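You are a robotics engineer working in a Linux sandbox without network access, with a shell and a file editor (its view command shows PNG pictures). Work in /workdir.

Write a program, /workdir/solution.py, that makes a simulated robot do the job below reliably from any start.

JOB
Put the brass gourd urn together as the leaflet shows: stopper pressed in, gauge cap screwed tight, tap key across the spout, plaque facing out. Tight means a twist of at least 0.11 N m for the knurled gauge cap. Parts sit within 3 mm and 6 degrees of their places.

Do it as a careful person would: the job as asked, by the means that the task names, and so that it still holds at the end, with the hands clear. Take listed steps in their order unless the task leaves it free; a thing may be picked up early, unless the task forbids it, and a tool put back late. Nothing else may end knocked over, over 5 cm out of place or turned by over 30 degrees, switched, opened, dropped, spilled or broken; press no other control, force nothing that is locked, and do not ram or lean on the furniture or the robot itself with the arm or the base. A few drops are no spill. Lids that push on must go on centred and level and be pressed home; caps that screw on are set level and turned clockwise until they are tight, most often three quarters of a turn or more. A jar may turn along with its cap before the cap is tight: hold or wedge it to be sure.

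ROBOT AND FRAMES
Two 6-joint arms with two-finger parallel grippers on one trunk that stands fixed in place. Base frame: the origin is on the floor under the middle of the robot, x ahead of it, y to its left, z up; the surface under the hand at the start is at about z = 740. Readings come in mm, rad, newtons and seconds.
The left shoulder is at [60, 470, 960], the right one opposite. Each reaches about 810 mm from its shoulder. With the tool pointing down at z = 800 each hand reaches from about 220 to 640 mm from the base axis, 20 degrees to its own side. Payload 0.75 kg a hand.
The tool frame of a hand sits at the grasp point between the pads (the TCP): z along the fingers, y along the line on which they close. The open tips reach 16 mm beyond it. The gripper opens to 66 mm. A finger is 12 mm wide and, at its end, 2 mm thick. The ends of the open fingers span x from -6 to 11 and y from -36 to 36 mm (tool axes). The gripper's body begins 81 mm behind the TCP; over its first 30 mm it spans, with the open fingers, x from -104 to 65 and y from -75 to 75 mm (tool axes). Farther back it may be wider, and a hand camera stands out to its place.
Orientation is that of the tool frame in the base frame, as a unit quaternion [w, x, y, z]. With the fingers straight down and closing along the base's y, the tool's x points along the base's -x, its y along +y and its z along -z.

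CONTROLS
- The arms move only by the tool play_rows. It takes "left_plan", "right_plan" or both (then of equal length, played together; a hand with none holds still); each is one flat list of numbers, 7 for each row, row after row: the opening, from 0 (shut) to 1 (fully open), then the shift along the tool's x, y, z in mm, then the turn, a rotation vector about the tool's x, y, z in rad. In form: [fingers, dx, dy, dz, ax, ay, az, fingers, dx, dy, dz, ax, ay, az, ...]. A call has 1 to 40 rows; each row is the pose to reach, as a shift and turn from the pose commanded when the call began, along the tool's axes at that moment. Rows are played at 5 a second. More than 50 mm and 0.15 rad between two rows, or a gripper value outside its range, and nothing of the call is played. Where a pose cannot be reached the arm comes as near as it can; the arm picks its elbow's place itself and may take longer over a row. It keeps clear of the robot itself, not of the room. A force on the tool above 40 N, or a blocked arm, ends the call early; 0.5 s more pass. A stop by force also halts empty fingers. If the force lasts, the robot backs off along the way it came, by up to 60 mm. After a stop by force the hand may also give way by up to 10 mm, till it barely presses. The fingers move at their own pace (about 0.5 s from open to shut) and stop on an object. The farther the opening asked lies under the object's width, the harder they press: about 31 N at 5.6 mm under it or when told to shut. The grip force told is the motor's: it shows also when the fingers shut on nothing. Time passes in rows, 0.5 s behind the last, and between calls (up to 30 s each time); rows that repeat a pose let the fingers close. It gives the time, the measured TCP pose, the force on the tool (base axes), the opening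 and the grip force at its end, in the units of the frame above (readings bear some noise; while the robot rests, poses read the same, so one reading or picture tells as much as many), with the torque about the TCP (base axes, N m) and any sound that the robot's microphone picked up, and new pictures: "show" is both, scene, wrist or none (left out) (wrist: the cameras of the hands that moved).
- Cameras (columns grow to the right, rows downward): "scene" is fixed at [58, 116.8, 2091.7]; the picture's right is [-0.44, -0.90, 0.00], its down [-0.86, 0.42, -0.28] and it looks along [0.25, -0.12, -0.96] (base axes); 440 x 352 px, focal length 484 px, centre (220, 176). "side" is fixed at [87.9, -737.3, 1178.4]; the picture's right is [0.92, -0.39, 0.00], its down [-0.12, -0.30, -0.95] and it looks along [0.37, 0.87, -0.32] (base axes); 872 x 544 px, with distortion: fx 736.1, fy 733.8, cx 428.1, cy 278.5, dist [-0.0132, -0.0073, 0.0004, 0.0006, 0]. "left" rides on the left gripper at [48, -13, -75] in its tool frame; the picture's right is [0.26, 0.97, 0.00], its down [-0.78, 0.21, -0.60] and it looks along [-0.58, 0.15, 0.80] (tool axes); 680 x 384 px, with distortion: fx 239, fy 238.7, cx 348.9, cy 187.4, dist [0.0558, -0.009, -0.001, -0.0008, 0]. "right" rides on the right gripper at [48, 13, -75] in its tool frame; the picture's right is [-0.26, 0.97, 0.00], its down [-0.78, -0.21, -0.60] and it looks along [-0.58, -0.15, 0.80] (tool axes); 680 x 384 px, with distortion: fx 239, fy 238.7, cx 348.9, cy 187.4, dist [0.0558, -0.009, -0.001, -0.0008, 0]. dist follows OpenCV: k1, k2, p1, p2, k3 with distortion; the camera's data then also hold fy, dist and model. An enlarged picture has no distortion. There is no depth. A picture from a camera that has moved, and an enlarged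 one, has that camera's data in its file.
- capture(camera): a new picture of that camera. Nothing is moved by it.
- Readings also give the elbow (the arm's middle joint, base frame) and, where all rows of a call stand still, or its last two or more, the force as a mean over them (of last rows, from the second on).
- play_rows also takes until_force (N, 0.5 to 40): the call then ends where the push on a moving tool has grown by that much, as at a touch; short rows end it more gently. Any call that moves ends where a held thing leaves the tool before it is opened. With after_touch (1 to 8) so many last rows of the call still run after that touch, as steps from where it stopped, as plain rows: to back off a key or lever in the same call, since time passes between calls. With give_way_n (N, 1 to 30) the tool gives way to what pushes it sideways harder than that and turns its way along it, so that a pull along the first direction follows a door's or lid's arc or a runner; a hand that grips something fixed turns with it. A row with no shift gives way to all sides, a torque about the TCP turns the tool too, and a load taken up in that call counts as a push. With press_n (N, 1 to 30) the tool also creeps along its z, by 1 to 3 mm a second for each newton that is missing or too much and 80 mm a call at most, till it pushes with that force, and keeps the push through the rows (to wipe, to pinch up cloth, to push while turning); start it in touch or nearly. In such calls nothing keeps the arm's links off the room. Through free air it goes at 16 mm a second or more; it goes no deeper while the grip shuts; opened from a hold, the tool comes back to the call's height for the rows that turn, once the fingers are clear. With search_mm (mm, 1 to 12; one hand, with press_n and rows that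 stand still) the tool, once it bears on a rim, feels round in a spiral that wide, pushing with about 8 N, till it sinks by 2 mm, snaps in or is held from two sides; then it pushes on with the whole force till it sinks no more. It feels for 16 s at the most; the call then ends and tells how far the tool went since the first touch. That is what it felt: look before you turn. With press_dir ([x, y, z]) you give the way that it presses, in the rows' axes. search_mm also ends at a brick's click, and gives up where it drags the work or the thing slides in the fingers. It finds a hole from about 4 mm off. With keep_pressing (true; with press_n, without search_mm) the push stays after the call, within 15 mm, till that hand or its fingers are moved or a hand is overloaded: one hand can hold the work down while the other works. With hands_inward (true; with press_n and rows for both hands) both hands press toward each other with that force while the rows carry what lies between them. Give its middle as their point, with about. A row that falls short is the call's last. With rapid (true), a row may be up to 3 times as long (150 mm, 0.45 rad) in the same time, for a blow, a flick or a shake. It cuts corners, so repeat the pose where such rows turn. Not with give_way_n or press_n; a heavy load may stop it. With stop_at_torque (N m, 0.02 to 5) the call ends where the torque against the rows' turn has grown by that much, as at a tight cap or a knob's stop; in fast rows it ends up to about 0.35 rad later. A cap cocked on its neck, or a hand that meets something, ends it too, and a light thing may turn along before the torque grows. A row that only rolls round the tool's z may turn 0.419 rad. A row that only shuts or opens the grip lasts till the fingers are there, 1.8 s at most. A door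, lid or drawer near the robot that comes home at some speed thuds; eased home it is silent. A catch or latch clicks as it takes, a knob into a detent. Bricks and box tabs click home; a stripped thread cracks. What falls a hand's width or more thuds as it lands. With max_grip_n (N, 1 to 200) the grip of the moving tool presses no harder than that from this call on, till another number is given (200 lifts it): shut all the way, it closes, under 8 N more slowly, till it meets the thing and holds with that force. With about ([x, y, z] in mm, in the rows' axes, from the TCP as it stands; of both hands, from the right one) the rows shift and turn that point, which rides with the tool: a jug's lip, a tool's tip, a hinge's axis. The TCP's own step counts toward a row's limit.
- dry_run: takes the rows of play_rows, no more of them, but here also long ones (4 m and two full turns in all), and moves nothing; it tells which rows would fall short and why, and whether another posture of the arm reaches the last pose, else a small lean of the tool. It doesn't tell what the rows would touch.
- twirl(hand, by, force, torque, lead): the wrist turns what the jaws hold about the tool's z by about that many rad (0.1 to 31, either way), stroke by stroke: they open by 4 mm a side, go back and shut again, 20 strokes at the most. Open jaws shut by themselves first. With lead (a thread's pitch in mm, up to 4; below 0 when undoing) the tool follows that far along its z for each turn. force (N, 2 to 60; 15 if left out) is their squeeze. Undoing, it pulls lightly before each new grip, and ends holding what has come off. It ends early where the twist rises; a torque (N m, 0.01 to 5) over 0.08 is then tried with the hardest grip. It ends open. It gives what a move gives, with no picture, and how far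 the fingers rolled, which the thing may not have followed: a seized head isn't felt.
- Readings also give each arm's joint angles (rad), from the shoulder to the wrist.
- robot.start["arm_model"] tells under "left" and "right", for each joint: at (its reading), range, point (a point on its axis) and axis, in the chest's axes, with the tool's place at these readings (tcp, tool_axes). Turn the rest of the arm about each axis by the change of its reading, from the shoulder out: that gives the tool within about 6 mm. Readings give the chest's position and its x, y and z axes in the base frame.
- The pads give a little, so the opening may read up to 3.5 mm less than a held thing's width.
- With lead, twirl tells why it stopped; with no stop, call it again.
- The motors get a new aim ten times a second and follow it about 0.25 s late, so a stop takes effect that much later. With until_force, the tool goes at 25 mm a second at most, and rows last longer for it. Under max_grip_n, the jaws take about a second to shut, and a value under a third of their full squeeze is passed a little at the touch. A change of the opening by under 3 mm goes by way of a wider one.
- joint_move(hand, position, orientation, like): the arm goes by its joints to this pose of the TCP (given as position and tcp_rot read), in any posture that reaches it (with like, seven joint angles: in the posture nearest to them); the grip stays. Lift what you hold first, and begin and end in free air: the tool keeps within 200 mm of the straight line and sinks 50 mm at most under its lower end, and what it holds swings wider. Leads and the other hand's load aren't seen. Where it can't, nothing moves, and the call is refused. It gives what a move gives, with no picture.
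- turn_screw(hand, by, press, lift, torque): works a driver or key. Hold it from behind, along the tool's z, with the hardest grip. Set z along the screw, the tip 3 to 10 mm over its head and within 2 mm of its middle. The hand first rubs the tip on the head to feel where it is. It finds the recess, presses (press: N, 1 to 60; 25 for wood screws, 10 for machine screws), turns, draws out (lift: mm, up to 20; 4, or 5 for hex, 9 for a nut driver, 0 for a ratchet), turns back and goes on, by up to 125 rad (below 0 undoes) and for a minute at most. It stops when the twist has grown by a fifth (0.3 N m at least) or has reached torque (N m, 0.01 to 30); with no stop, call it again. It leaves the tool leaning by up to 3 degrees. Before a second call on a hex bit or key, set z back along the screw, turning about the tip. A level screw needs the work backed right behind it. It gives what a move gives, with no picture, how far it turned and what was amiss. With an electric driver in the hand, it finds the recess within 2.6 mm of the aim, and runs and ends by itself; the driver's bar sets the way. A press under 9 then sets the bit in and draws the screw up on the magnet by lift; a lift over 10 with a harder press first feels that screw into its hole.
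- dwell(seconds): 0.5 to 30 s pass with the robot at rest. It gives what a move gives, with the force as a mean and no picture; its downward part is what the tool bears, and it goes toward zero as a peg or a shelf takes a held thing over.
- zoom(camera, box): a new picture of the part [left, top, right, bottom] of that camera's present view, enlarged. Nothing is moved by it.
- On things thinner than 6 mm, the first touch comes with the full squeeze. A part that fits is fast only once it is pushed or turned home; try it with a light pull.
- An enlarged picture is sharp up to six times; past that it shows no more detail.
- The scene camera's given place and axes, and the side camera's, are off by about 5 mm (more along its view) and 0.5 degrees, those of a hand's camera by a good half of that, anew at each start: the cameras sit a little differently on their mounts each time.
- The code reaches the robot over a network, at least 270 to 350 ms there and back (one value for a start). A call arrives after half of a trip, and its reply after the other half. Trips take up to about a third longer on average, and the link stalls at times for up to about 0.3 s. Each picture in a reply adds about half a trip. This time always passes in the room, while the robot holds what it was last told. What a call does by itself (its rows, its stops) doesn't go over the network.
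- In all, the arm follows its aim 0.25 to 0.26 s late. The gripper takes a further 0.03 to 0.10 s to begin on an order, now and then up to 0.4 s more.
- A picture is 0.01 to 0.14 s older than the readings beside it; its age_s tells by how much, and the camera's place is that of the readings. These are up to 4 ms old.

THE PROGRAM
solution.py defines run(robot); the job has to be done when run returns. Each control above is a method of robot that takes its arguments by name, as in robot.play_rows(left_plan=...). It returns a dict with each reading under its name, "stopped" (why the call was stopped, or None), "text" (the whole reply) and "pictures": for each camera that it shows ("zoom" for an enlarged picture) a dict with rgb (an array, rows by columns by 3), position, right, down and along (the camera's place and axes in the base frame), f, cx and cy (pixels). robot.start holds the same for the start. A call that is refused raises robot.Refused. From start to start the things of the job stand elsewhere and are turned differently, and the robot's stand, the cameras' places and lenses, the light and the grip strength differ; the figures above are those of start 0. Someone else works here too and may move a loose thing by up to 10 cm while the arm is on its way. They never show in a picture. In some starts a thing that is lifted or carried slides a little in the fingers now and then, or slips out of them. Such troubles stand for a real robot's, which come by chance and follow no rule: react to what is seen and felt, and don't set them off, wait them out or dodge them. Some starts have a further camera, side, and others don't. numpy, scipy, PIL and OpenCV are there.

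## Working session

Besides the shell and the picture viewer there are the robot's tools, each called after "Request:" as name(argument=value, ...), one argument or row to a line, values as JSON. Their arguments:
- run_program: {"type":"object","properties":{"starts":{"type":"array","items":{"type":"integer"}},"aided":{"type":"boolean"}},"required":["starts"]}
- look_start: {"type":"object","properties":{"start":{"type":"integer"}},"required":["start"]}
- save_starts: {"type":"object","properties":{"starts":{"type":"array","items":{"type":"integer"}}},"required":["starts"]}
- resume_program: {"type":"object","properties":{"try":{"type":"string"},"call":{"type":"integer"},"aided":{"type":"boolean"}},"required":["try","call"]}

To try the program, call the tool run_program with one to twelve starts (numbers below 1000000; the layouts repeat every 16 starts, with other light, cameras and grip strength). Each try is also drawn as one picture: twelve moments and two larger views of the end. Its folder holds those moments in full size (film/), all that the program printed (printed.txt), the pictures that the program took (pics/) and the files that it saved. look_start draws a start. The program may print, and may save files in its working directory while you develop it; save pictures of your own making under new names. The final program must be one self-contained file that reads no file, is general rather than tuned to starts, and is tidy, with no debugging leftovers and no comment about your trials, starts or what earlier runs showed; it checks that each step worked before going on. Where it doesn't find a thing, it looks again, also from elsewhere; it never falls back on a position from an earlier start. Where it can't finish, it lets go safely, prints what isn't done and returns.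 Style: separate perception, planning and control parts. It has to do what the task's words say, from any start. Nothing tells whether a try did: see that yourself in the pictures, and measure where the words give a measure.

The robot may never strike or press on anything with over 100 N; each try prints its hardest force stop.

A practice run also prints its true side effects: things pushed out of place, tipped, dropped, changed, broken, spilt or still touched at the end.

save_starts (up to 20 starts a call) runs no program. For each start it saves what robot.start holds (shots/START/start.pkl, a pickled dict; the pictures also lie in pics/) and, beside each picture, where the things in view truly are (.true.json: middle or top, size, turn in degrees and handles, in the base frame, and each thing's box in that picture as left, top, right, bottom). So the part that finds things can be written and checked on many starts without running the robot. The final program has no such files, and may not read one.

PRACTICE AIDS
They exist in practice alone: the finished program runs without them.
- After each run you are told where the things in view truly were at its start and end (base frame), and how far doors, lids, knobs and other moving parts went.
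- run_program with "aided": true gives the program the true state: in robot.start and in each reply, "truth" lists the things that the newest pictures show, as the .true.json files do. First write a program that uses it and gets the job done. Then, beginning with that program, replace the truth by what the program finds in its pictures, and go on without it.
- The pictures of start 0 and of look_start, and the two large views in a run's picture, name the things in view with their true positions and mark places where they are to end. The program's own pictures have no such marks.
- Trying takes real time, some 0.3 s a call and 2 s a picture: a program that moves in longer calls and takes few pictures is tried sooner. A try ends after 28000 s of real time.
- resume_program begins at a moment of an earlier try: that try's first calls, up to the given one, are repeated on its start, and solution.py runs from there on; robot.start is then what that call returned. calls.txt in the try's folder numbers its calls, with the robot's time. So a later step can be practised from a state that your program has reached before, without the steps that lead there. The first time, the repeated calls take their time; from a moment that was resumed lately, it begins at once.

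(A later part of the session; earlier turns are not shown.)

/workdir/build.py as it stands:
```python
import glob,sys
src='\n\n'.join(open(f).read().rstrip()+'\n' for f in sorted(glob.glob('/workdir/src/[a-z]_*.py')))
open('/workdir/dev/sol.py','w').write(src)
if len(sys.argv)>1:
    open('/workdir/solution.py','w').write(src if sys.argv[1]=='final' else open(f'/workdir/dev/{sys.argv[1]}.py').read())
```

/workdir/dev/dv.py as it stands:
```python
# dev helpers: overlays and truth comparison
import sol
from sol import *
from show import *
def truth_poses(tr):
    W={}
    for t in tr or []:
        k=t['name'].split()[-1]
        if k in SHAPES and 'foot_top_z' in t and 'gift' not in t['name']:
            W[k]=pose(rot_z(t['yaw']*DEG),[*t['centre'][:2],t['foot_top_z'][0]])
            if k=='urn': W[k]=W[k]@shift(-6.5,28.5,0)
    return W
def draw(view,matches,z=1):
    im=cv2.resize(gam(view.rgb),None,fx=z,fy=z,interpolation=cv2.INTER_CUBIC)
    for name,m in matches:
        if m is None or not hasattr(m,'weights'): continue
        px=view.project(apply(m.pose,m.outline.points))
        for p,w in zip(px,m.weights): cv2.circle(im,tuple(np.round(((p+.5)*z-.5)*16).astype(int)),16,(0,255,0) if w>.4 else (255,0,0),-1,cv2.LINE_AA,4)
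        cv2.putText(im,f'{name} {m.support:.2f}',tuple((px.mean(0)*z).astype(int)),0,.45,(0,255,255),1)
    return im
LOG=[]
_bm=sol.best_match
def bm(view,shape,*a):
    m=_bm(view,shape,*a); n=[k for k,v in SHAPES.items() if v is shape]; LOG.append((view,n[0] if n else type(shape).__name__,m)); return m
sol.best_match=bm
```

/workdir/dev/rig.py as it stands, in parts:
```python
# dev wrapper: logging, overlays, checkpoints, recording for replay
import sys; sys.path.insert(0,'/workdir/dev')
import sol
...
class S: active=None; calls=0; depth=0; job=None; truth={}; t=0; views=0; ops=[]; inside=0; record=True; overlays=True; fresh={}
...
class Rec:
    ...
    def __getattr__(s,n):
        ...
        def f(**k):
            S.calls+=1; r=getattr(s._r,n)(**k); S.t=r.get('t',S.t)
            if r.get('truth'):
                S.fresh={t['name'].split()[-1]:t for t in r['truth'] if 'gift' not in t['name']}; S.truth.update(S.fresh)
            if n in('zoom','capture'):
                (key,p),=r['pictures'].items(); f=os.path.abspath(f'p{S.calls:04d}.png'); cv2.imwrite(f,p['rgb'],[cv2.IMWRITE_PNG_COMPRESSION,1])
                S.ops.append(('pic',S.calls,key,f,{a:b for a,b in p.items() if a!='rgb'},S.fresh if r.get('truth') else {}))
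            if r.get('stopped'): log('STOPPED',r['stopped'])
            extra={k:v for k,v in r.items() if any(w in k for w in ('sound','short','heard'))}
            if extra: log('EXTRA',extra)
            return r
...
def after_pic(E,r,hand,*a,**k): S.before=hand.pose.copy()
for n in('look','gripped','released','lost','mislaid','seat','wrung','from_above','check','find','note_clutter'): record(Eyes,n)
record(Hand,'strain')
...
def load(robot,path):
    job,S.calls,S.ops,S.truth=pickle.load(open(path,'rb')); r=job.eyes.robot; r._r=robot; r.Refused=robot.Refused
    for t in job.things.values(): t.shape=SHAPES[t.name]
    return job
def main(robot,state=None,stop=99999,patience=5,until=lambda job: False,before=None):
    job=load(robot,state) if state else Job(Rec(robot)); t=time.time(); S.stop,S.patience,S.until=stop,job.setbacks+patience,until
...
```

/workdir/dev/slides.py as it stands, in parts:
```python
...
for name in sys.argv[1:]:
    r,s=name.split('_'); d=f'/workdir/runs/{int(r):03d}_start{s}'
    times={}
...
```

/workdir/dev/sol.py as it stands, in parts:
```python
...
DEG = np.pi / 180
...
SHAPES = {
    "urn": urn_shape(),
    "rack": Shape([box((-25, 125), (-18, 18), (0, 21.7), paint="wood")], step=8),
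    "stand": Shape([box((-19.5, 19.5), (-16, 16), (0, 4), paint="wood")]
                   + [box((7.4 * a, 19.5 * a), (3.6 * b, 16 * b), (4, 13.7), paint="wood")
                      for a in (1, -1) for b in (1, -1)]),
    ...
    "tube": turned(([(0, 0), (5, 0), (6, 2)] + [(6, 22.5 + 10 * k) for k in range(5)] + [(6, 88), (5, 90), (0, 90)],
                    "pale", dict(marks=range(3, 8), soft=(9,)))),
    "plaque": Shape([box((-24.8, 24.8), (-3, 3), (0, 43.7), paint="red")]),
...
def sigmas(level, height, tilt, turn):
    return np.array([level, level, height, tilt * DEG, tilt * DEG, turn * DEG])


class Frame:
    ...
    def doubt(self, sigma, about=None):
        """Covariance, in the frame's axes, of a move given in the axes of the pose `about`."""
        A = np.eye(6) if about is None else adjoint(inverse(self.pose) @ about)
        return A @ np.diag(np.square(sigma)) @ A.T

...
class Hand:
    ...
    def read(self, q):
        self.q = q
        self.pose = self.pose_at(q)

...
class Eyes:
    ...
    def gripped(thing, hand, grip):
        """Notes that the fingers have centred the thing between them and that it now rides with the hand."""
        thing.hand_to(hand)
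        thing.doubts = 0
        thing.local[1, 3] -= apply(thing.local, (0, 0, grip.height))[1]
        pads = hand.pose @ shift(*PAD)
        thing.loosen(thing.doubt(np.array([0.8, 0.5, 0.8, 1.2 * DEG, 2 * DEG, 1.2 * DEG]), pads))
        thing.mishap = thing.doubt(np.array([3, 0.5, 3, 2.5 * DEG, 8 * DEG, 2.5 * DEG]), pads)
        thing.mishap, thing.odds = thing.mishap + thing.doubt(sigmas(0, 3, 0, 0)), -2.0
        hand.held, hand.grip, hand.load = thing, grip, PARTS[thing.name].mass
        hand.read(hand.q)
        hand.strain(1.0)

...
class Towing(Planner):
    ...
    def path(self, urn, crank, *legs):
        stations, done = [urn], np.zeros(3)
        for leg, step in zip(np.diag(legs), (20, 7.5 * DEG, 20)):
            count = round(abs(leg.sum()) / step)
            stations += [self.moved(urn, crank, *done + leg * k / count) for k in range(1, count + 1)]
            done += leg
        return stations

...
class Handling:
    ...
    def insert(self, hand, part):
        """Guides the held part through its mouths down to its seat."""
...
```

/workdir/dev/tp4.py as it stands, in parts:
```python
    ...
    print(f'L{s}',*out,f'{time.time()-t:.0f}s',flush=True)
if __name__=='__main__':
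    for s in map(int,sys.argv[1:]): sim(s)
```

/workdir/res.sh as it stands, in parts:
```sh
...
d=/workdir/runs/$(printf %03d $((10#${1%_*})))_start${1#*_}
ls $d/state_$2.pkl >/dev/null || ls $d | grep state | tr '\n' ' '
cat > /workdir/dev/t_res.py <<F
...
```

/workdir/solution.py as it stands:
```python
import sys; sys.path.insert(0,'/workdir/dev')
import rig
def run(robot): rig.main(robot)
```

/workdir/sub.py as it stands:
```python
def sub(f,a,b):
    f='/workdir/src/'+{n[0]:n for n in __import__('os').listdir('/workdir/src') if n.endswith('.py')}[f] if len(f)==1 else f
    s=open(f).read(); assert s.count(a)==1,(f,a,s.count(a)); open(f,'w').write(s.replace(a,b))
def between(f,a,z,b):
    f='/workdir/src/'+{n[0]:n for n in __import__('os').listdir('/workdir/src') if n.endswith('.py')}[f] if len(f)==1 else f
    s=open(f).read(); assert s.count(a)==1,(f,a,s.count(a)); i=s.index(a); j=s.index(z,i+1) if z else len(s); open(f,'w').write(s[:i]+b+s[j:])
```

```bash
cd /workdir && cat > dev/replay.py <<'E'
# python dev/replay.py RUN_START from to : replays the estimator from the last checkpoint; log to stdout, overlays to /tmp/ov
import sys,glob; sys.path.insert(0,'/workdir/dev')
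import rig
from rig import *
class Fake:
    def __init__(s,start,pics): s.start,s.pics,s.k=start,pics,0
    def next(s,**k):
        _,S.calls,key,f,meta,truth=s.pics[s.k]; s.k+=1; S.fresh=truth; S.truth.update(truth)
        return {'pictures':{key:dict(meta,rgb=cv2.imread(f))}}
    zoom=capture=next
def folder(name): r,s=name.split('_'); return f'/workdir/runs/{int(r):03d}_start{s}'
def replay(name,first=0,last=1e9,each=None,quiet=False):
    start,ops=pickle.load(open(folder(name)+'/ops.pkl','rb')); S.record=False
    k=max(c for c in (int(f.split('_')[-1][:-4]) for f in glob.glob(folder(name)+'/state_*.pkl')) if c<=first)
    job,S.calls,done,S.truth=pickle.load(open(folder(name)+f'/state_{k}.pkl','rb')); E=job.eyes; upgrade(job)
    pics=[o for o in ops if o[0]=='pic']; fake=E.robot=Fake(start,pics); view=None; index={p[1]:k for k,p in enumerate(pics)}
    def dec(x):
        return E.things[x[1]] if x[0]=='T' else E.hands[x[1]] if x[0]=='H' else view if x[0]=='V' else [E.things[n] for n in x[1]] if x[0]=='L' else x[1]
    shown=S.overlays; out=rig.OUT
    for o in ops[len(done):]:
        if o[1]>=last: break
        S.overlays=shown if o[1]>=first and not quiet else False; rig.OUT=out if o[1]>=first and not quiet else open('/dev/null','w')
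        if o[0]=='take': h=E.hands[o[2]]; h.read(o[3]); h.opening=o[4]; S.active=h
        elif o[0]=='op':
            _,S.calls,n,who,a,k=o; a=[dec(x) for x in a]; k={m:dec(x) for m,x in k.items()}
            if n in('look','from_above'): fake.k=index[S.calls+1]
            if n=='find': a_=E.things[a[1]]; a_.known=False
            r=getattr(dec(who) if who else E,n)(*a,**k)
            if n=='from_above': view=r
            if each: each(E,n,a,r)
    rig.OUT=out; S.overlays=shown; job.view=view
    return job
if __name__=='__main__':
    os.makedirs('/tmp/ov',exist_ok=True); S.overlays='/tmp/ov'
    replay(sys.argv[1],*map(int,sys.argv[2:]))
E
cat > /tmp/ed.py <<'E'
import sys; sys.path.insert(0,'/workdir')
from sub import *
sub('/workdir/dev/rig.py','''    for t in job.things.values(): t.shape=SHAPES[t.name]
    return job
''','''    upgrade(job)
    return job
def upgrade(job):
    for t in job.things.values(): t.shape=SHAPES[t.name]
''')
sub('b','''"pale", dict(marks=range(3, 8), soft=(9,))))''','''"pale", dict(marks=range(3, 8))))''')
between('f','        thing.mishap = thing.doubt(np.array([3, 0.5, 3,','        hand.held, hand.grip','''        thing.mishap = thing.doubt(np.array([1.5, 0.7, 1.5, 2.5 * DEG, 8 * DEG, 2.5 * DEG]), pads)
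        thing.mishap, thing.odds = thing.mishap + thing.doubt(sigmas(0, 6, 0, 0)), -2.0
''')
E
python /tmp/ed.py; python build.py; export OMP_NUM_THREADS=1; (time python dev/replay.py 40_20 389 432 | cut -c1-150 | grep tube > /tmp/a.txt) 2>&1 | grep real & python dev/replay.py 40_28 377 422 | cut -c1-150 | grep tube > /tmp/b.txt; wait; cat /tmp/a.txt /tmp/b.txt
```

```text
real	0m1.007sTraceback (most recent call last):
  File "/workdir/dev/replay.py", line 35, in <module>
    replay(sys.argv[1],*map(int,sys.argv[2:]))
    ~~~~~~^^^^^^^^^^^^^^^^^^^^^^^^^^^^^^^^^^^^
  File "/workdir/dev/replay.py", line 15, in replay
    job,S.calls,done,S.truth=pickle.load(open(folder(name)+f'/state_{k}.pkl','rb')); E=job.eyes; upgrade(job)
                             ~~~~~~~~~~~^^^^^^^^^^^^^^^^^^^^^^^^^^^^^^^^^^^^^^^^^^^
AttributeError: Can't get attribute 'Refused' on <module '__main__' from '/workdir/dev/replay.py'>
```

```bash
cd /workdir && ls && wc -l src/* && ls dev
```

```text
build.py
dev
lg.sh
m.py
mont.py
pics
res.sh
runs
shots
show.py
solution.py
src
start0
sub.py
summ.py
   305 src/a_geometry.py
   194 src/b_models.py
    72 src/c_kinematics.py
   174 src/d_belief.py
   237 src/e_vision.py
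   341 src/f_eyes.py
   387 src/g_planning.py
   207 src/h_control.py
   284 src/i_handling.py
   246 src/j_job.py
  2447 total
__pycache__
dv.py
f2.py
f3.py
f4.py
f5.py
feas.py
fit_finger.py
fit_parts.py
fit_urn.py
fit_urn2.py
fr1.py
fr2.py
fric.py
kin0.py
mfit.py
mos.py
plot.py
rect.py
replay.py
rig.py
servo_an.py
servo_an2.py
show.py
slides.py
sol.py
t_base.py
t_collect.py
t_inside.py
t_modes.py
t_press.py
t_probe.py
t_res.py
t_run.py
t_screw.py
t_servo.py
t_servo2.py
t_turn.py
t_vert.py
tp1.py
tp2.py
tp3.py
tp4.py
truth.py
tv1.py
tv2.py
urn1.pkl
urn2.pkl
urnposes.pkl
```

```bash
cd /workdir && cat src/a_geometry.py src/b_models.py
```

```text
"""Assembles the brass gourd urn with two arms, guided by their cameras."""
import copy
import heapq
import itertools
from dataclasses import dataclass, replace
from functools import cached_property, lru_cache, partial

import cv2
import numpy as np
from scipy.spatial import ConvexHull, Delaunay, cKDTree

# ======================================================================
# Geometry: poses are 4 x 4 matrices, lengths mm, angles rad
# ======================================================================

UP = np.array([0.0, 0.0, 1.0])
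DEG = np.pi / 180


def unit(v):
    v = np.asarray(v, float)
    return v / np.maximum(np.linalg.norm(v, axis=-1, keepdims=True), 1e-12)


def rot(vector):
    return cv2.Rodrigues(np.asarray(vector, float))[0]


def rot_vector(R):
    w = 0.5 * np.array([R[2, 1] - R[1, 2], R[0, 2] - R[2, 0], R[1, 0] - R[0, 1]])
    sine, cosine = np.linalg.norm(w), 0.5 * (np.trace(R) - 1)
    if cosine < -0.99:
        return cv2.Rodrigues(np.ascontiguousarray(R))[0].ravel()
    return w if sine < 1e-9 else w * np.arctan2(sine, cosine) / sine


def rot_x(a):
    c, s = np.cos(a), np.sin(a)
    return np.array([[1, 0, 0], [0, c, -s], [0, s, c]])


def rot_y(a):
    c, s = np.cos(a), np.sin(a)
    return np.array([[c, 0, s], [0, 1, 0], [-s, 0, c]])


def rot_z(a):
    c, s = np.cos(a), np.sin(a)
    return np.array([[c, -s, 0], [s, c, 0], [0, 0, 1]])


def pose(R=None, p=(0, 0, 0)):
    T = np.eye(4)
    if R is not None:
        T[:3, :3] = R
    T[:3, 3] = p
    return T


def shift(x, y, z):
    return pose(None, (x, y, z))


def inverse(T):
    return pose(T[:3, :3].T, -T[:3, :3].T @ T[:3, 3])


def apply(T, points):
    return np.asarray(points, float) @ T[:3, :3].T + T[:3, 3]


def from_six(v):
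    return pose(rot(v[3:]), v[:3])


def to_six(T):
    return np.concatenate([T[:3, 3], rot_vector(T[:3, :3])])


def adjoint(T):
    """Turns a small move in the pose's own axes into a twist of its parent's frame."""
    A = np.zeros((6, 6))
    A[:3, :3] = A[3:, 3:] = T[:3, :3]
    A[:3, 3:] = np.cross(T[:3, 3], T[:3, :3].T).T
    return A


def spin(angle):
    return pose(rot_z(angle))


def raised(T, height):
    return shift(0, 0, height) @ T


def between(A, B, part):
    return pose(A[:3, :3] @ rot(part * rot_vector(A[:3, :3].T @ B[:3, :3])), A[:3, 3] + part * (B - A)[:3, 3])


def wrap(angle, period=2 * np.pi):
    return (angle + period / 2) % period - period / 2


def heading(T):
    return np.arctan2(T[1, 0], T[0, 0])


def lean(T):
    """Angle between a pose's z axis and the vertical."""
    return np.arccos(np.clip(T[2, 2], -1, 1))


def spread(counts):
    """For items with these sample counts: each sample's item and its fraction along it."""
    item = np.repeat(np.arange(len(counts)), counts)
    first = np.repeat(np.cumsum(counts) - counts, counts)
    return item, (np.arange(len(item)) - first + 0.5) / counts[item]


class Lathe:
    """Solid of revolution. The profile (r, z) runs counter-clockwise; `soft` vertices draw
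    no crease, `marks` are vertices that carry a printed line."""

    def __init__(self, profile, frame=None, paint="brass", soft=(), marks=()):
        self.frame = np.eye(4) if frame is None else frame
        self.paint = paint
        self.start = np.array(profile, float)
        self.run = np.roll(self.start, -1, 0) - self.start
        self.length = np.linalg.norm(self.run, axis=1)
        self.normal = np.column_stack([self.run[:, 1], -self.run[:, 0]]) / self.length[:, None]
        before = np.roll(self.normal, 1, 0)
        self.turn = np.arctan2(before[:, 0] * self.normal[:, 1] - before[:, 1] * self.normal[:, 0],
                               np.sum(before * self.normal, 1))
        self.bisector = unit(before + self.normal)
        self.crease = np.abs(self.turn) > 55 * DEG
        self.crease[list(soft)] = False
        self.crease[list(marks)] = True
        low, high = self.start[:, 1].min(), self.start[:, 1].max()
        self.centre = apply(self.frame, (0, 0, (low + high) / 2))
        self.radius = np.hypot(self.start[:, 0], self.start[:, 1] - (low + high) / 2).max()
        self.corner = np.array([0, low - 30])
        cells = np.round(2 * (self.start - self.corner)).astype(np.int32)
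        inside = cv2.fillPoly(np.zeros(cells.max(0)[::-1] + 60, np.uint8), [cells], 1)
        self.field = (cv2.distanceTransform(1 - inside, cv2.DIST_L2, 0) - cv2.distanceTransform(inside, cv2.DIST_L2, 0)
                      + inside) / 2

    def moved(self, T):
        twin = copy.copy(self)
        twin.frame, twin.centre = T @ self.frame, apply(T, self.centre)
        return twin

    def distance(self, points):
        p = apply(inverse(self.frame), points)
        cell = 2 * (np.column_stack([np.hypot(p[:, 0], p[:, 1]), p[:, 2]]) - self.corner)
        held = np.clip(cell, 0, np.array(self.field.shape[::-1]) - 1)
        column, row = np.round(held).astype(int).T
        return self.field[row, column] + 0.4 * np.linalg.norm(cell - held, axis=1)

    def surface(self, step):
        """Points and outward normals all over the solid."""
        index, along = spread(np.ceil(self.length / step).astype(int))
        r = self.start[index, 0] + self.run[index, 0] * along
        ring, part = spread(np.ceil(2 * np.pi * r / step).astype(int))
        where = index[ring], along[ring], 2 * np.pi * part
        return self.place(*where), self.directions(*where)[1]

    def place(self, index, along, azimuth):
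        r, z = (self.start[index] + self.run[index] * along[:, None]).T
        return apply(self.frame, np.column_stack([r * np.cos(azimuth), r * np.sin(azimuth), z]))

    def pick(self, eye, step):
        """Chooses samples on the creases and the outline as seen from `eye`."""
        eye = apply(inverse(self.frame), eye)
        distance, bearing = np.hypot(eye[0], eye[1]), np.arctan2(eye[1], eye[0])
        (r, z), (nr, nz) = self.start.T, self.normal.T
        level = nr * r + nz * (z - eye[2])
        ring, part = spread(np.where(r > 0, np.maximum(2 * np.pi * r / step, 8), 0).astype(int))
        across = distance * np.cos(2 * np.pi * part)
        front, front_before = nr[ring] * across > level[ring], nr[ring - 1] * across > level[ring - 1]
        rim = (front != front_before) & (self.turn[ring] > 0)
        keep = rim | (front & front_before & self.crease[ring])
        grazed = (nr > 1e-3) & (np.abs(level) < nr * distance)
        side, along = spread(np.where(grazed, np.round(self.length / step), 0).astype(int))
        offset = np.arccos(np.clip(level[side] / (nr[side] * distance), -1, 1))
        where = (np.concatenate([ring[keep], side, side]),
                 np.concatenate([np.zeros(keep.sum()), along, along]),
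                 bearing + np.concatenate([2 * np.pi * part[keep], offset, -offset]))
        return where, np.concatenate([rim[keep], np.ones(2 * len(side), bool)])

    def directions(self, index, along, azimuth):
        """Tangents and outward normals of the samples."""
        c, s, on_ring = np.cos(azimuth), np.sin(azimuth), (along == 0)[:, None]
        dr, dz = (self.run[index] / self.length[index, None]).T
        nr, nz = np.where(on_ring, self.bisector[index], self.normal[index]).T
        tangent = np.where(on_ring, np.column_stack([-s, c, 0 * c]), np.column_stack([dr * c, dr * s, dz]))
        return tangent @ self.frame[:3, :3].T, np.column_stack([nr * c, nr * s, nz]) @ self.frame[:3, :3].T

    def first_hit(self, eye, points):
        """Where each ray from the eye (0) through its point (1) first meets the solid."""
        back = inverse(self.frame)
        eye = apply(back, eye)
        ray = apply(back, points) - eye
        (r, z), (nr, nz) = self.start.T, self.normal.T
        level, dz = nr * r + nz * (z - eye[2]), ray[:, 2:]
        a = nr ** 2 * np.sum(ray[:, :2] ** 2, 1)[:, None] - (nz * dz) ** 2
        b = nr ** 2 * (ray[:, :2] @ eye[:2])[:, None] + level * nz * dz
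        c = nr ** 2 * (eye[:2] @ eye[:2]) - level ** 2
        square = np.where(np.abs(nr) < 1e-6, 0, b * b - a * c)
        best = np.full(len(ray), np.inf)
        for sign in (-1, 1):
            t = (-b + sign * np.sqrt(np.abs(square))) / np.where(np.abs(a) < 1e-12, 1e-12, a)
            hit_r = np.hypot(eye[0] + t * ray[:, :1], eye[1] + t * ray[:, 1:2]) - r
            hit_z = eye[2] + t * dz - z
            along = (hit_r * self.run[:, 0] + hit_z * self.run[:, 1]) / self.length ** 2
            good = (square >= 0) & (t > 0) & (along >= 0) & (along <= 1) & (np.abs(hit_r * nr + hit_z * nz) < 0.01)
            best = np.minimum(best, np.where(good, t, np.inf).min(1))
        return best


class Block:
    """Convex solid, the hull of the given corners."""

    def __init__(self, corners, frame=None, paint="brass"):
        self.corners = np.array(corners, float) if frame is None else apply(frame, corners)
        self.paint = paint
        hull = ConvexHull(self.corners)
        self.planes, self.faces = hull.equations, self.corners[hull.simplices]
        self.sides = np.unique(self.planes.round(6), axis=0)
        edges = [(*np.delete(hull.simplices[f], k), f, g)
                 for f, row in enumerate(hull.neighbors) for k, g in enumerate(row)
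                 if f < g and self.planes[f, :3] @ self.planes[g, :3] < 0.9999]
        self.a, self.b, self.f, self.g = np.array(edges).T
        self.length = np.linalg.norm(self.corners[self.a] - self.corners[self.b], axis=1)
        self.crease = np.sum(self.planes[self.f, :3] * self.planes[self.g, :3], 1) < 0.5
        self.centre = (self.corners.min(0) + self.corners.max(0)) / 2
        self.radius = np.linalg.norm(self.corners - self.centre, axis=1).max()

    def moved(self, T):
        return Block(self.corners, T, self.paint)

    def distance(self, points):
        return (points @ self.sides[:, :3].T + self.sides[:, 3]).max(1)

    def surface(self, step):
        points, normals = [], []
        for face, plane in zip(self.faces, self.planes):
            n = int(np.linalg.norm(face - np.roll(face, 1, 0), axis=1).max() / step * 1.5) + 1
            mix = np.array([(i, j, n - i - j) for i in range(n + 1) for j in range(n + 1 - i)]) / n
            points.append(mix @ face)
            normals.append(np.tile(plane[:3], (len(mix), 1)))
        points, normals = np.vstack([self.corners] + points), np.vstack([unit(self.corners - self.centre)] + normals)
        _, first = np.unique(np.floor(points / step), axis=0, return_index=True)
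        return points[first], normals[first]

    def place(self, index, along):
        return self.corners[self.a[index]] * (1 - along[:, None]) + self.corners[self.b[index]] * along[:, None]

    def pick(self, eye, step):
        front = self.planes[:, :3] @ eye + self.planes[:, 3] > 0
        rim = front[self.f] != front[self.g]
        shown = (rim | (front[self.f] & self.crease)) & (self.length > 2)
        index, along = spread(np.where(shown, np.round(self.length / step), 0).astype(int))
        return (index, along), rim[index]

    def directions(self, index, along):
        return (unit(self.corners[self.b[index]] - self.corners[self.a[index]]),
                unit(self.planes[self.f[index], :3] + self.planes[self.g[index], :3]))

    def first_hit(self, eye, points):
        height = self.sides[:, :3] @ eye + self.sides[:, 3]
        rate = (points - eye) @ self.sides[:, :3].T
        t = -height / np.where(np.abs(rate) < 1e-9, 1e-9, rate)
        enter, leave = np.where(rate < -1e-9, t, 0).max(1), np.where(rate >= -1e-9, t, np.inf).min(1)
        return np.where((enter < leave) & (enter > 0), enter, np.inf)


def box(xs, ys, zs, frame=None, paint="brass", rounded=0.0):
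    corners = np.array(list(itertools.product(xs, ys, zs)), float)
    if rounded:
        out = np.sign(corners - corners.mean(0))
        ways = unit([w for w in itertools.product((0, 1), repeat=3) if any(w)])
        corners = np.concatenate([corners + rounded * out * (w - 1) for w in ways])
    return Block(corners, frame, paint)


def rod(start, end, radius):
    way = unit(np.subtract(end, start))
    side = unit(np.cross(way, UP if abs(way[2]) < 0.9 else (1, 0, 0)))
    ring = [radius * (np.cos(a) * side + np.sin(a) * np.cross(way, side)) for a in np.arange(6) * np.pi / 3]
    return Block([np.add(p, r) for p in (start, end) for r in ring], paint="dark")


def first_hits(solids, eye, points):
    """Per ray from the eye through a point: the nearest hit (1 is the point) and the solid's number."""
    ray = points - eye
    way = unit(ray)
    best, which = np.full(len(points), np.inf), np.full(len(points), -1)
    for number, solid in enumerate(solids):
        to_centre = solid.centre - eye
        near = np.flatnonzero(to_centre @ to_centre - (way @ to_centre) ** 2 < solid.radius ** 2)
        if len(near):
            t = solid.first_hit(eye, points[near])
            closer = t < best[near]
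            best[near[closer]], which[near[closer]] = t[closer], number
    return best, which
# ======================================================================
# Models: the shapes of the kit, its surroundings and the grippers
# ======================================================================

TABLE_Z = 740.0
TAP_R, GAUGE_R, HOLDER_R, HOLDER_BEARING = 98.5, 96.5, 100.2, -135 * DEG


class Shape:
    """A rigid group of solids. Its origin is the middle of its foot, with z up."""

    def __init__(self, solids, round_=False, step=5.0):
        self.solids, self.round = solids, round_
        self.cloud = np.vstack([s.surface(step)[0] for s in solids])
        self.low, self.high = self.cloud.min(0), self.cloud.max(0)
        self.centre = (self.low + self.high) / 2
        self.radius = np.linalg.norm(self.cloud - self.centre, axis=1).max()

    def shows(self, points, rim):
        """Which of its edge samples are true enough to be matched."""
        return np.ones(len(points), bool)

    def distance(self, points, cap):
        """Signed distances of the points from the shape, as far as they are under `cap`."""
        best = np.full(len(points), float(cap))
        near = np.flatnonzero(np.maximum(self.low - points, points - self.high).max(1) < cap)
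        for solid in self.solids if len(near) else ():
            close = near[np.linalg.norm(points[near] - solid.centre, axis=1) < solid.radius + cap]
            best[close] = np.minimum(best[close], solid.distance(points[close]))
        return best


def urn_shape():
    belly = [(0, 17), (41, 17), (41, 24), (46.4, 28), (51.6, 32), (56.6, 36), (63.2, 44), (67.2, 52), (70, 60),
             (71.9, 70), (71.5, 80), (69, 90), (65.2, 100), (60.8, 108), (54.2, 116), (46.3, 122), (38.2, 128),
             (34, 131), (28, 131), (28, 30), (0, 30)]
    tap, gauge, holder = shift(0, -TAP_R, 0), shift(GAUGE_R, 0, 0), spin(HOLDER_BEARING)
    pipe = pose(rot_x(np.pi / 2), (0, 0, 52.4))
    solids = [
        Lathe([(0, 0), (76, 0), (76, 15.9), (73.8, 18.1), (0, 18.1)], paint="wood"),
        Lathe(belly, soft=(1, 17, 18, 19)),
        Lathe([(28.6, 130.7), (36.1, 130.7), (36.1, 136), (30.1, 136), (30.1, 148), (28.6, 148)], soft=(0,)),
        Lathe([(0, 39.9), (12.4, 39.9), (12.4, 65.5), (8.9, 65.5), (7.5, 62.5), (7.5, 41), (0, 41)], tap,
              soft=(5,), marks=(3,)),
        Lathe([(0, 55), (5.4, 55), (5.4, 87), (0, 87)], pipe, soft=(1, 2)),
        Lathe([(0, 110), (4.9, 110), (4.9, 121), (0, 121)], pipe, soft=(1, 2)),
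        Lathe([(0, 37.3), (4.9, 37.3), (4.9, 45.4), (0, 45.4)], shift(0, -128.1, 0), soft=(2,)),
        Lathe([(6.8, 103.8), (13.5, 103.8), (13.5, 109.8), (9.2, 109.8), (9.2, 117.9), (7.7, 117.9), (6.8, 116)],
              gauge, marks=(5,)),
        Lathe([(0, 44.5), (10.6, 44.5), (10.6, 59.5), (8.8, 59.5), (7, 56.5), (7, 47), (0, 47)], gauge,
              soft=(5,), marks=(3,)),
        box((55, 84), (-4.3, 4.3), (103.8, 108.9)),
        box((50, 87), (-4.3, 4.3), (48, 52.1)),
        box((60, 109.2), (-29, 29), (3.4, 10.9), holder, "wood")]
    for side in (1, -1):
        solids.append(box((93.6, 106.9), (26.4 * side, 29 * side), (10.9, 27.2), holder))
        for x, inward in ((93.6, 1), (106.9, -1)):
            lip = ((0, 10.9), (3, 10.9), (3, 20), (1, 27.2), (0, 27.2))
            solids.append(Block([(x + inward * t, side * y, z) for t, z in lip for y in (22.1, 26.4)], holder))
    return Shape(solids, step=8)


def turned(*profiles):
    return Shape([Lathe(profile, paint=paint, **rest) for profile, paint, rest in profiles], round_=True)


def leaflet_shape():
    board = pose(rot_y(30 * DEG))
    return Shape([box((0, 2), (-210, 210), (0, 305), board, "pale")], step=25)


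SHAPES = {
    "urn": urn_shape(),
    "rack": Shape([box((-25, 125), (-18, 18), (0, 21.7), paint="wood")], step=8),
    "stand": Shape([box((-19.5, 19.5), (-16, 16), (0, 4), paint="wood")]
                   + [box((7.4 * a, 19.5 * a), (3.6 * b, 16 * b), (4, 13.7), paint="wood")
                      for a in (1, -1) for b in (1, -1)]),
    "leaflet": leaflet_shape(),
    "stem": turned(([(0, 0), (21.5, 0), (23, 2), (23, 5), (6.5, 15), (5, 17.5), (5, 81.8), (11, 81.8), (11, 84.8),
                     (5, 84.8), (5, 160.5), (2, 165), (0, 165)], "steel", dict(soft=(4, 5, 6, 9)))),
    "basket": turned(([(5.7, 0), (22.4, 0), (24.95, 3.5), (24.95, 37.9), (24.95, 55), (23.3, 55), (23.3, 3),
                       (7.15, 3), (7.15, 50), (5.65, 50)], "steel", dict(marks=(3,)))),
    "disc": turned(([(5.7, 0), (24.95, 0), (24.95, 3), (11, 3), (11, 17), (5.7, 17)], "steel", {})),
    "dome": turned(([(31, 0), (35.1, 0), (35.1, 12), (38.4, 16), (41.7, 20), (45.6, 25), (48.3, 31), (49.3, 37),
                     (49.2, 44), (47.9, 52), (44.5, 60), (37.6, 68), (27.1, 76), (19.3, 82), (16.5, 87),
                     (16.5, 104), (14.7, 104), (14, 100), (14, 80), (31, 55)], "brass", dict(marks=(2,)))),
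    "stopper": turned(([(0, 0), (11, 0), (15, 10), (0, 10)], "dark", dict(soft=(2,))),
                      ([(0, 10), (17.9, 10), (17.9, 13.6), (13, 15.8), (8, 17.5), (8, 27.7), (10.3, 31.3),
                        (10.3, 33.4), (8, 37.5), (0, 39)], "brass", dict(soft=range(3, 9), marks=(2,)))),
    "cap": turned(([(9.3, 0), (13.55, 0), (13.55, 34.9), (10.8, 36.8), (0, 37), (0, 30), (9.3, 30)],
                   "brass", dict(marks=(2,)))),
    "key": Shape([Lathe([(0, 0), (5.5, 0), (6.9, 2), (6.9, 24.6), (9, 24.7), (5, 27.8), (5, 33), (0, 33)],
                        soft=(3, 5, 6)),
                  box((-20.1, 20.1), (-6, 6), (31.8, 46.8), paint="dark", rounded=3.0)]),
    "tube": turned(([(0, 0), (5, 0), (6, 2)] + [(6, 22.5 + 10 * k) for k in range(5)] + [(6, 88), (5, 90), (0, 90)],
                    "pale", dict(marks=range(3, 8)))),
    "plaque": Shape([box((-24.8, 24.8), (-3, 3), (0, 43.7), paint="red")]),
}


FULL_OPENING = 66.0
PAD = np.array([3.0, 0.0, 8.0])     # where a part is held, in the tool's axes
ANY_WAY = tuple(np.arange(36) * 10 * DEG)


@dataclass(frozen=True)
class Grip:
    height: float               # of the held point, on the part's axis
    width: float
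    bearings: tuple = ANY_WAY   # ways the tool may point, in the part's axes; all leave the part looking alike

    @property
    def opening(self):
        return min(self.width + 16, FULL_OPENING)


@dataclass(frozen=True)
class Mouth:
    """A place where a part has to find its way in or over something."""
    height: float               # of the part above its seat
    guide: str = "urn"          # the thing whose top it is centred on
    snug: bool = True           # from here on the part is led, and the hand only follows


@dataclass(frozen=True, eq=False)
class Part:
    name: str
    seat: np.ndarray            # its finished pose, in the urn's axes
    mouths: tuple
    grips: tuple
    mass: float
    leans: tuple = (0.0,)       # tilts about its x axis with which it still goes in
    proud: float = 0.0          # how high above the seat it rests before it is pressed or screwed home
    exact: bool = True


PARTS = {part.name: part for part in (      # in the leaflet's order
    Part("stem", shift(0, 0, 30), (Mouth(118, snug=False), Mouth(7)), (Grip(150, 10),), 0.05),
    Part("basket", shift(0, 0, 115), (Mouth(80, "stem", False), Mouth(33)), (Grip(49, 50),), 0.04),
    Part("disc", shift(0, 0, 170), (Mouth(25, "basket"),), (Grip(15, 22),), 0.03),
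    Part("dome", shift(0, 0, 136), (Mouth(59, snug=False), Mouth(12)), (Grip(99, 33),), 0.15),
    Part("stopper", shift(0, 0, 230), (Mouth(10, "dome"),), (Grip(33.5, 20),), 0.03, proud=2),
    Part("key", shift(0, -TAP_R, 43.8), (Mouth(21.7),),
         (Grip(42, 12, (0, np.pi)), Grip(43, 40, (np.pi / 2, -np.pi / 2))), 0.03),
    Part("tube", shift(GAUGE_R, 0, 50), (Mouth(68),), (Grip(83, 12),), 0.02),
    Part("cap", shift(GAUGE_R, 0, 110), (Mouth(30, "tube", False), Mouth(8)), (Grip(28, 27),), 0.03, proud=4.3),
    Part("plaque", spin(HOLDER_BEARING) @ shift(HOLDER_R, 0, 10.9) @ spin(np.pi / 2), (Mouth(16.3),),
         tuple(Grip(36, 50 if k % 2 else 6, (k * np.pi / 2,)) for k in range(4)), 0.02,
         leans=(0.0, 2 * DEG, 4 * DEG)))}


@dataclass(frozen=True)
class Crank:
    """A fitting by which the urn can be towed."""
    bearing: float
    radius: float
    grip: Grip


INWARD = tuple(np.pi + np.array([0, 20, -20, 40, -40]) * DEG)
CRANKS = (Crank(-np.pi / 2, TAP_R, Grip(59, 25, INWARD)), Crank(0, GAUGE_R, Grip(109, 27, INWARD)),
          Crank(0, GAUGE_R, Grip(55, 21, INWARD)), Crank(-np.pi / 2, 124, Grip(51, 10, INWARD[:1])))


class Jaws(Shape):
    """Both fingers' wedges and knuckles. Only their outer outline is true enough to be matched."""

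    def __init__(self, opening):
        super().__init__([solid.moved(shift(0, side * opening / 2, 0)) for side in (1, -1)
                          for solid in finger_solids(side)[:2]], step=20)

    def shows(self, points, rim):
        return rim & ((points[:, 2] > -33) | ((points[:, 2] < -36) & (points[:, 0] > 19.5)))


def finger_solids(side):
    """One finger of a shut gripper: the wedge, the knuckle and the carriage."""
    sections = ((16, (-1.6, 8.5), (-0.4, 0.4)), (-35, (-19.2, 18.7), (4.3, 22.8)))
    return [Block([(x, side * y, z) for z, xs, ys in sections for x in xs for y in ys], paint="dark"),
            Lathe([(0, 6), (8.3, 6), (8.3, 25.5), (0, 25.5)], pose(rot_x(-side * np.pi / 2), (18.6, 0, -48.7)), "dark"),
            box((-24, 19), (5 * side, 26 * side), (-72, -38), paint="dark")]


FINGERS = {side: Shape(finger_solids(side), step=6) for side in (1, -1)}
FINGERTIPS = {side: Shape([Block([(x, side * y, z) for z, xs, ys in ((16, (-1.6, 8.5), (0, 1.5)),
                                                                     (-4, (-8.5, 12.5), (1.4, 9.2)))
                                  for x in xs for y in ys])], step=2.5) for side in (1, -1)}
PALM = [Shape([solid], step=10) for solid in (
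    box((-27, 27), (-76, 76), (-102, -73), paint="dark"),
    box((-45, 28), (-26, 26), (-150, -102), paint="dark"),
    box((-28, 28), (-32, 32), (-222, -150), paint="dark"),
    Block([(x, y, z) for x, z in ((-118, -118), (-104, -86), (-70, -106), (-78, -138), (-45, -138), (-45, -118))
           for y in (-25, 25)], paint="dark"))]
LENS = {side: Shape([box((44, 66), (side, -27 * side), (-97, -72), paint="dark")], step=8) for side in (1, -1)}
```

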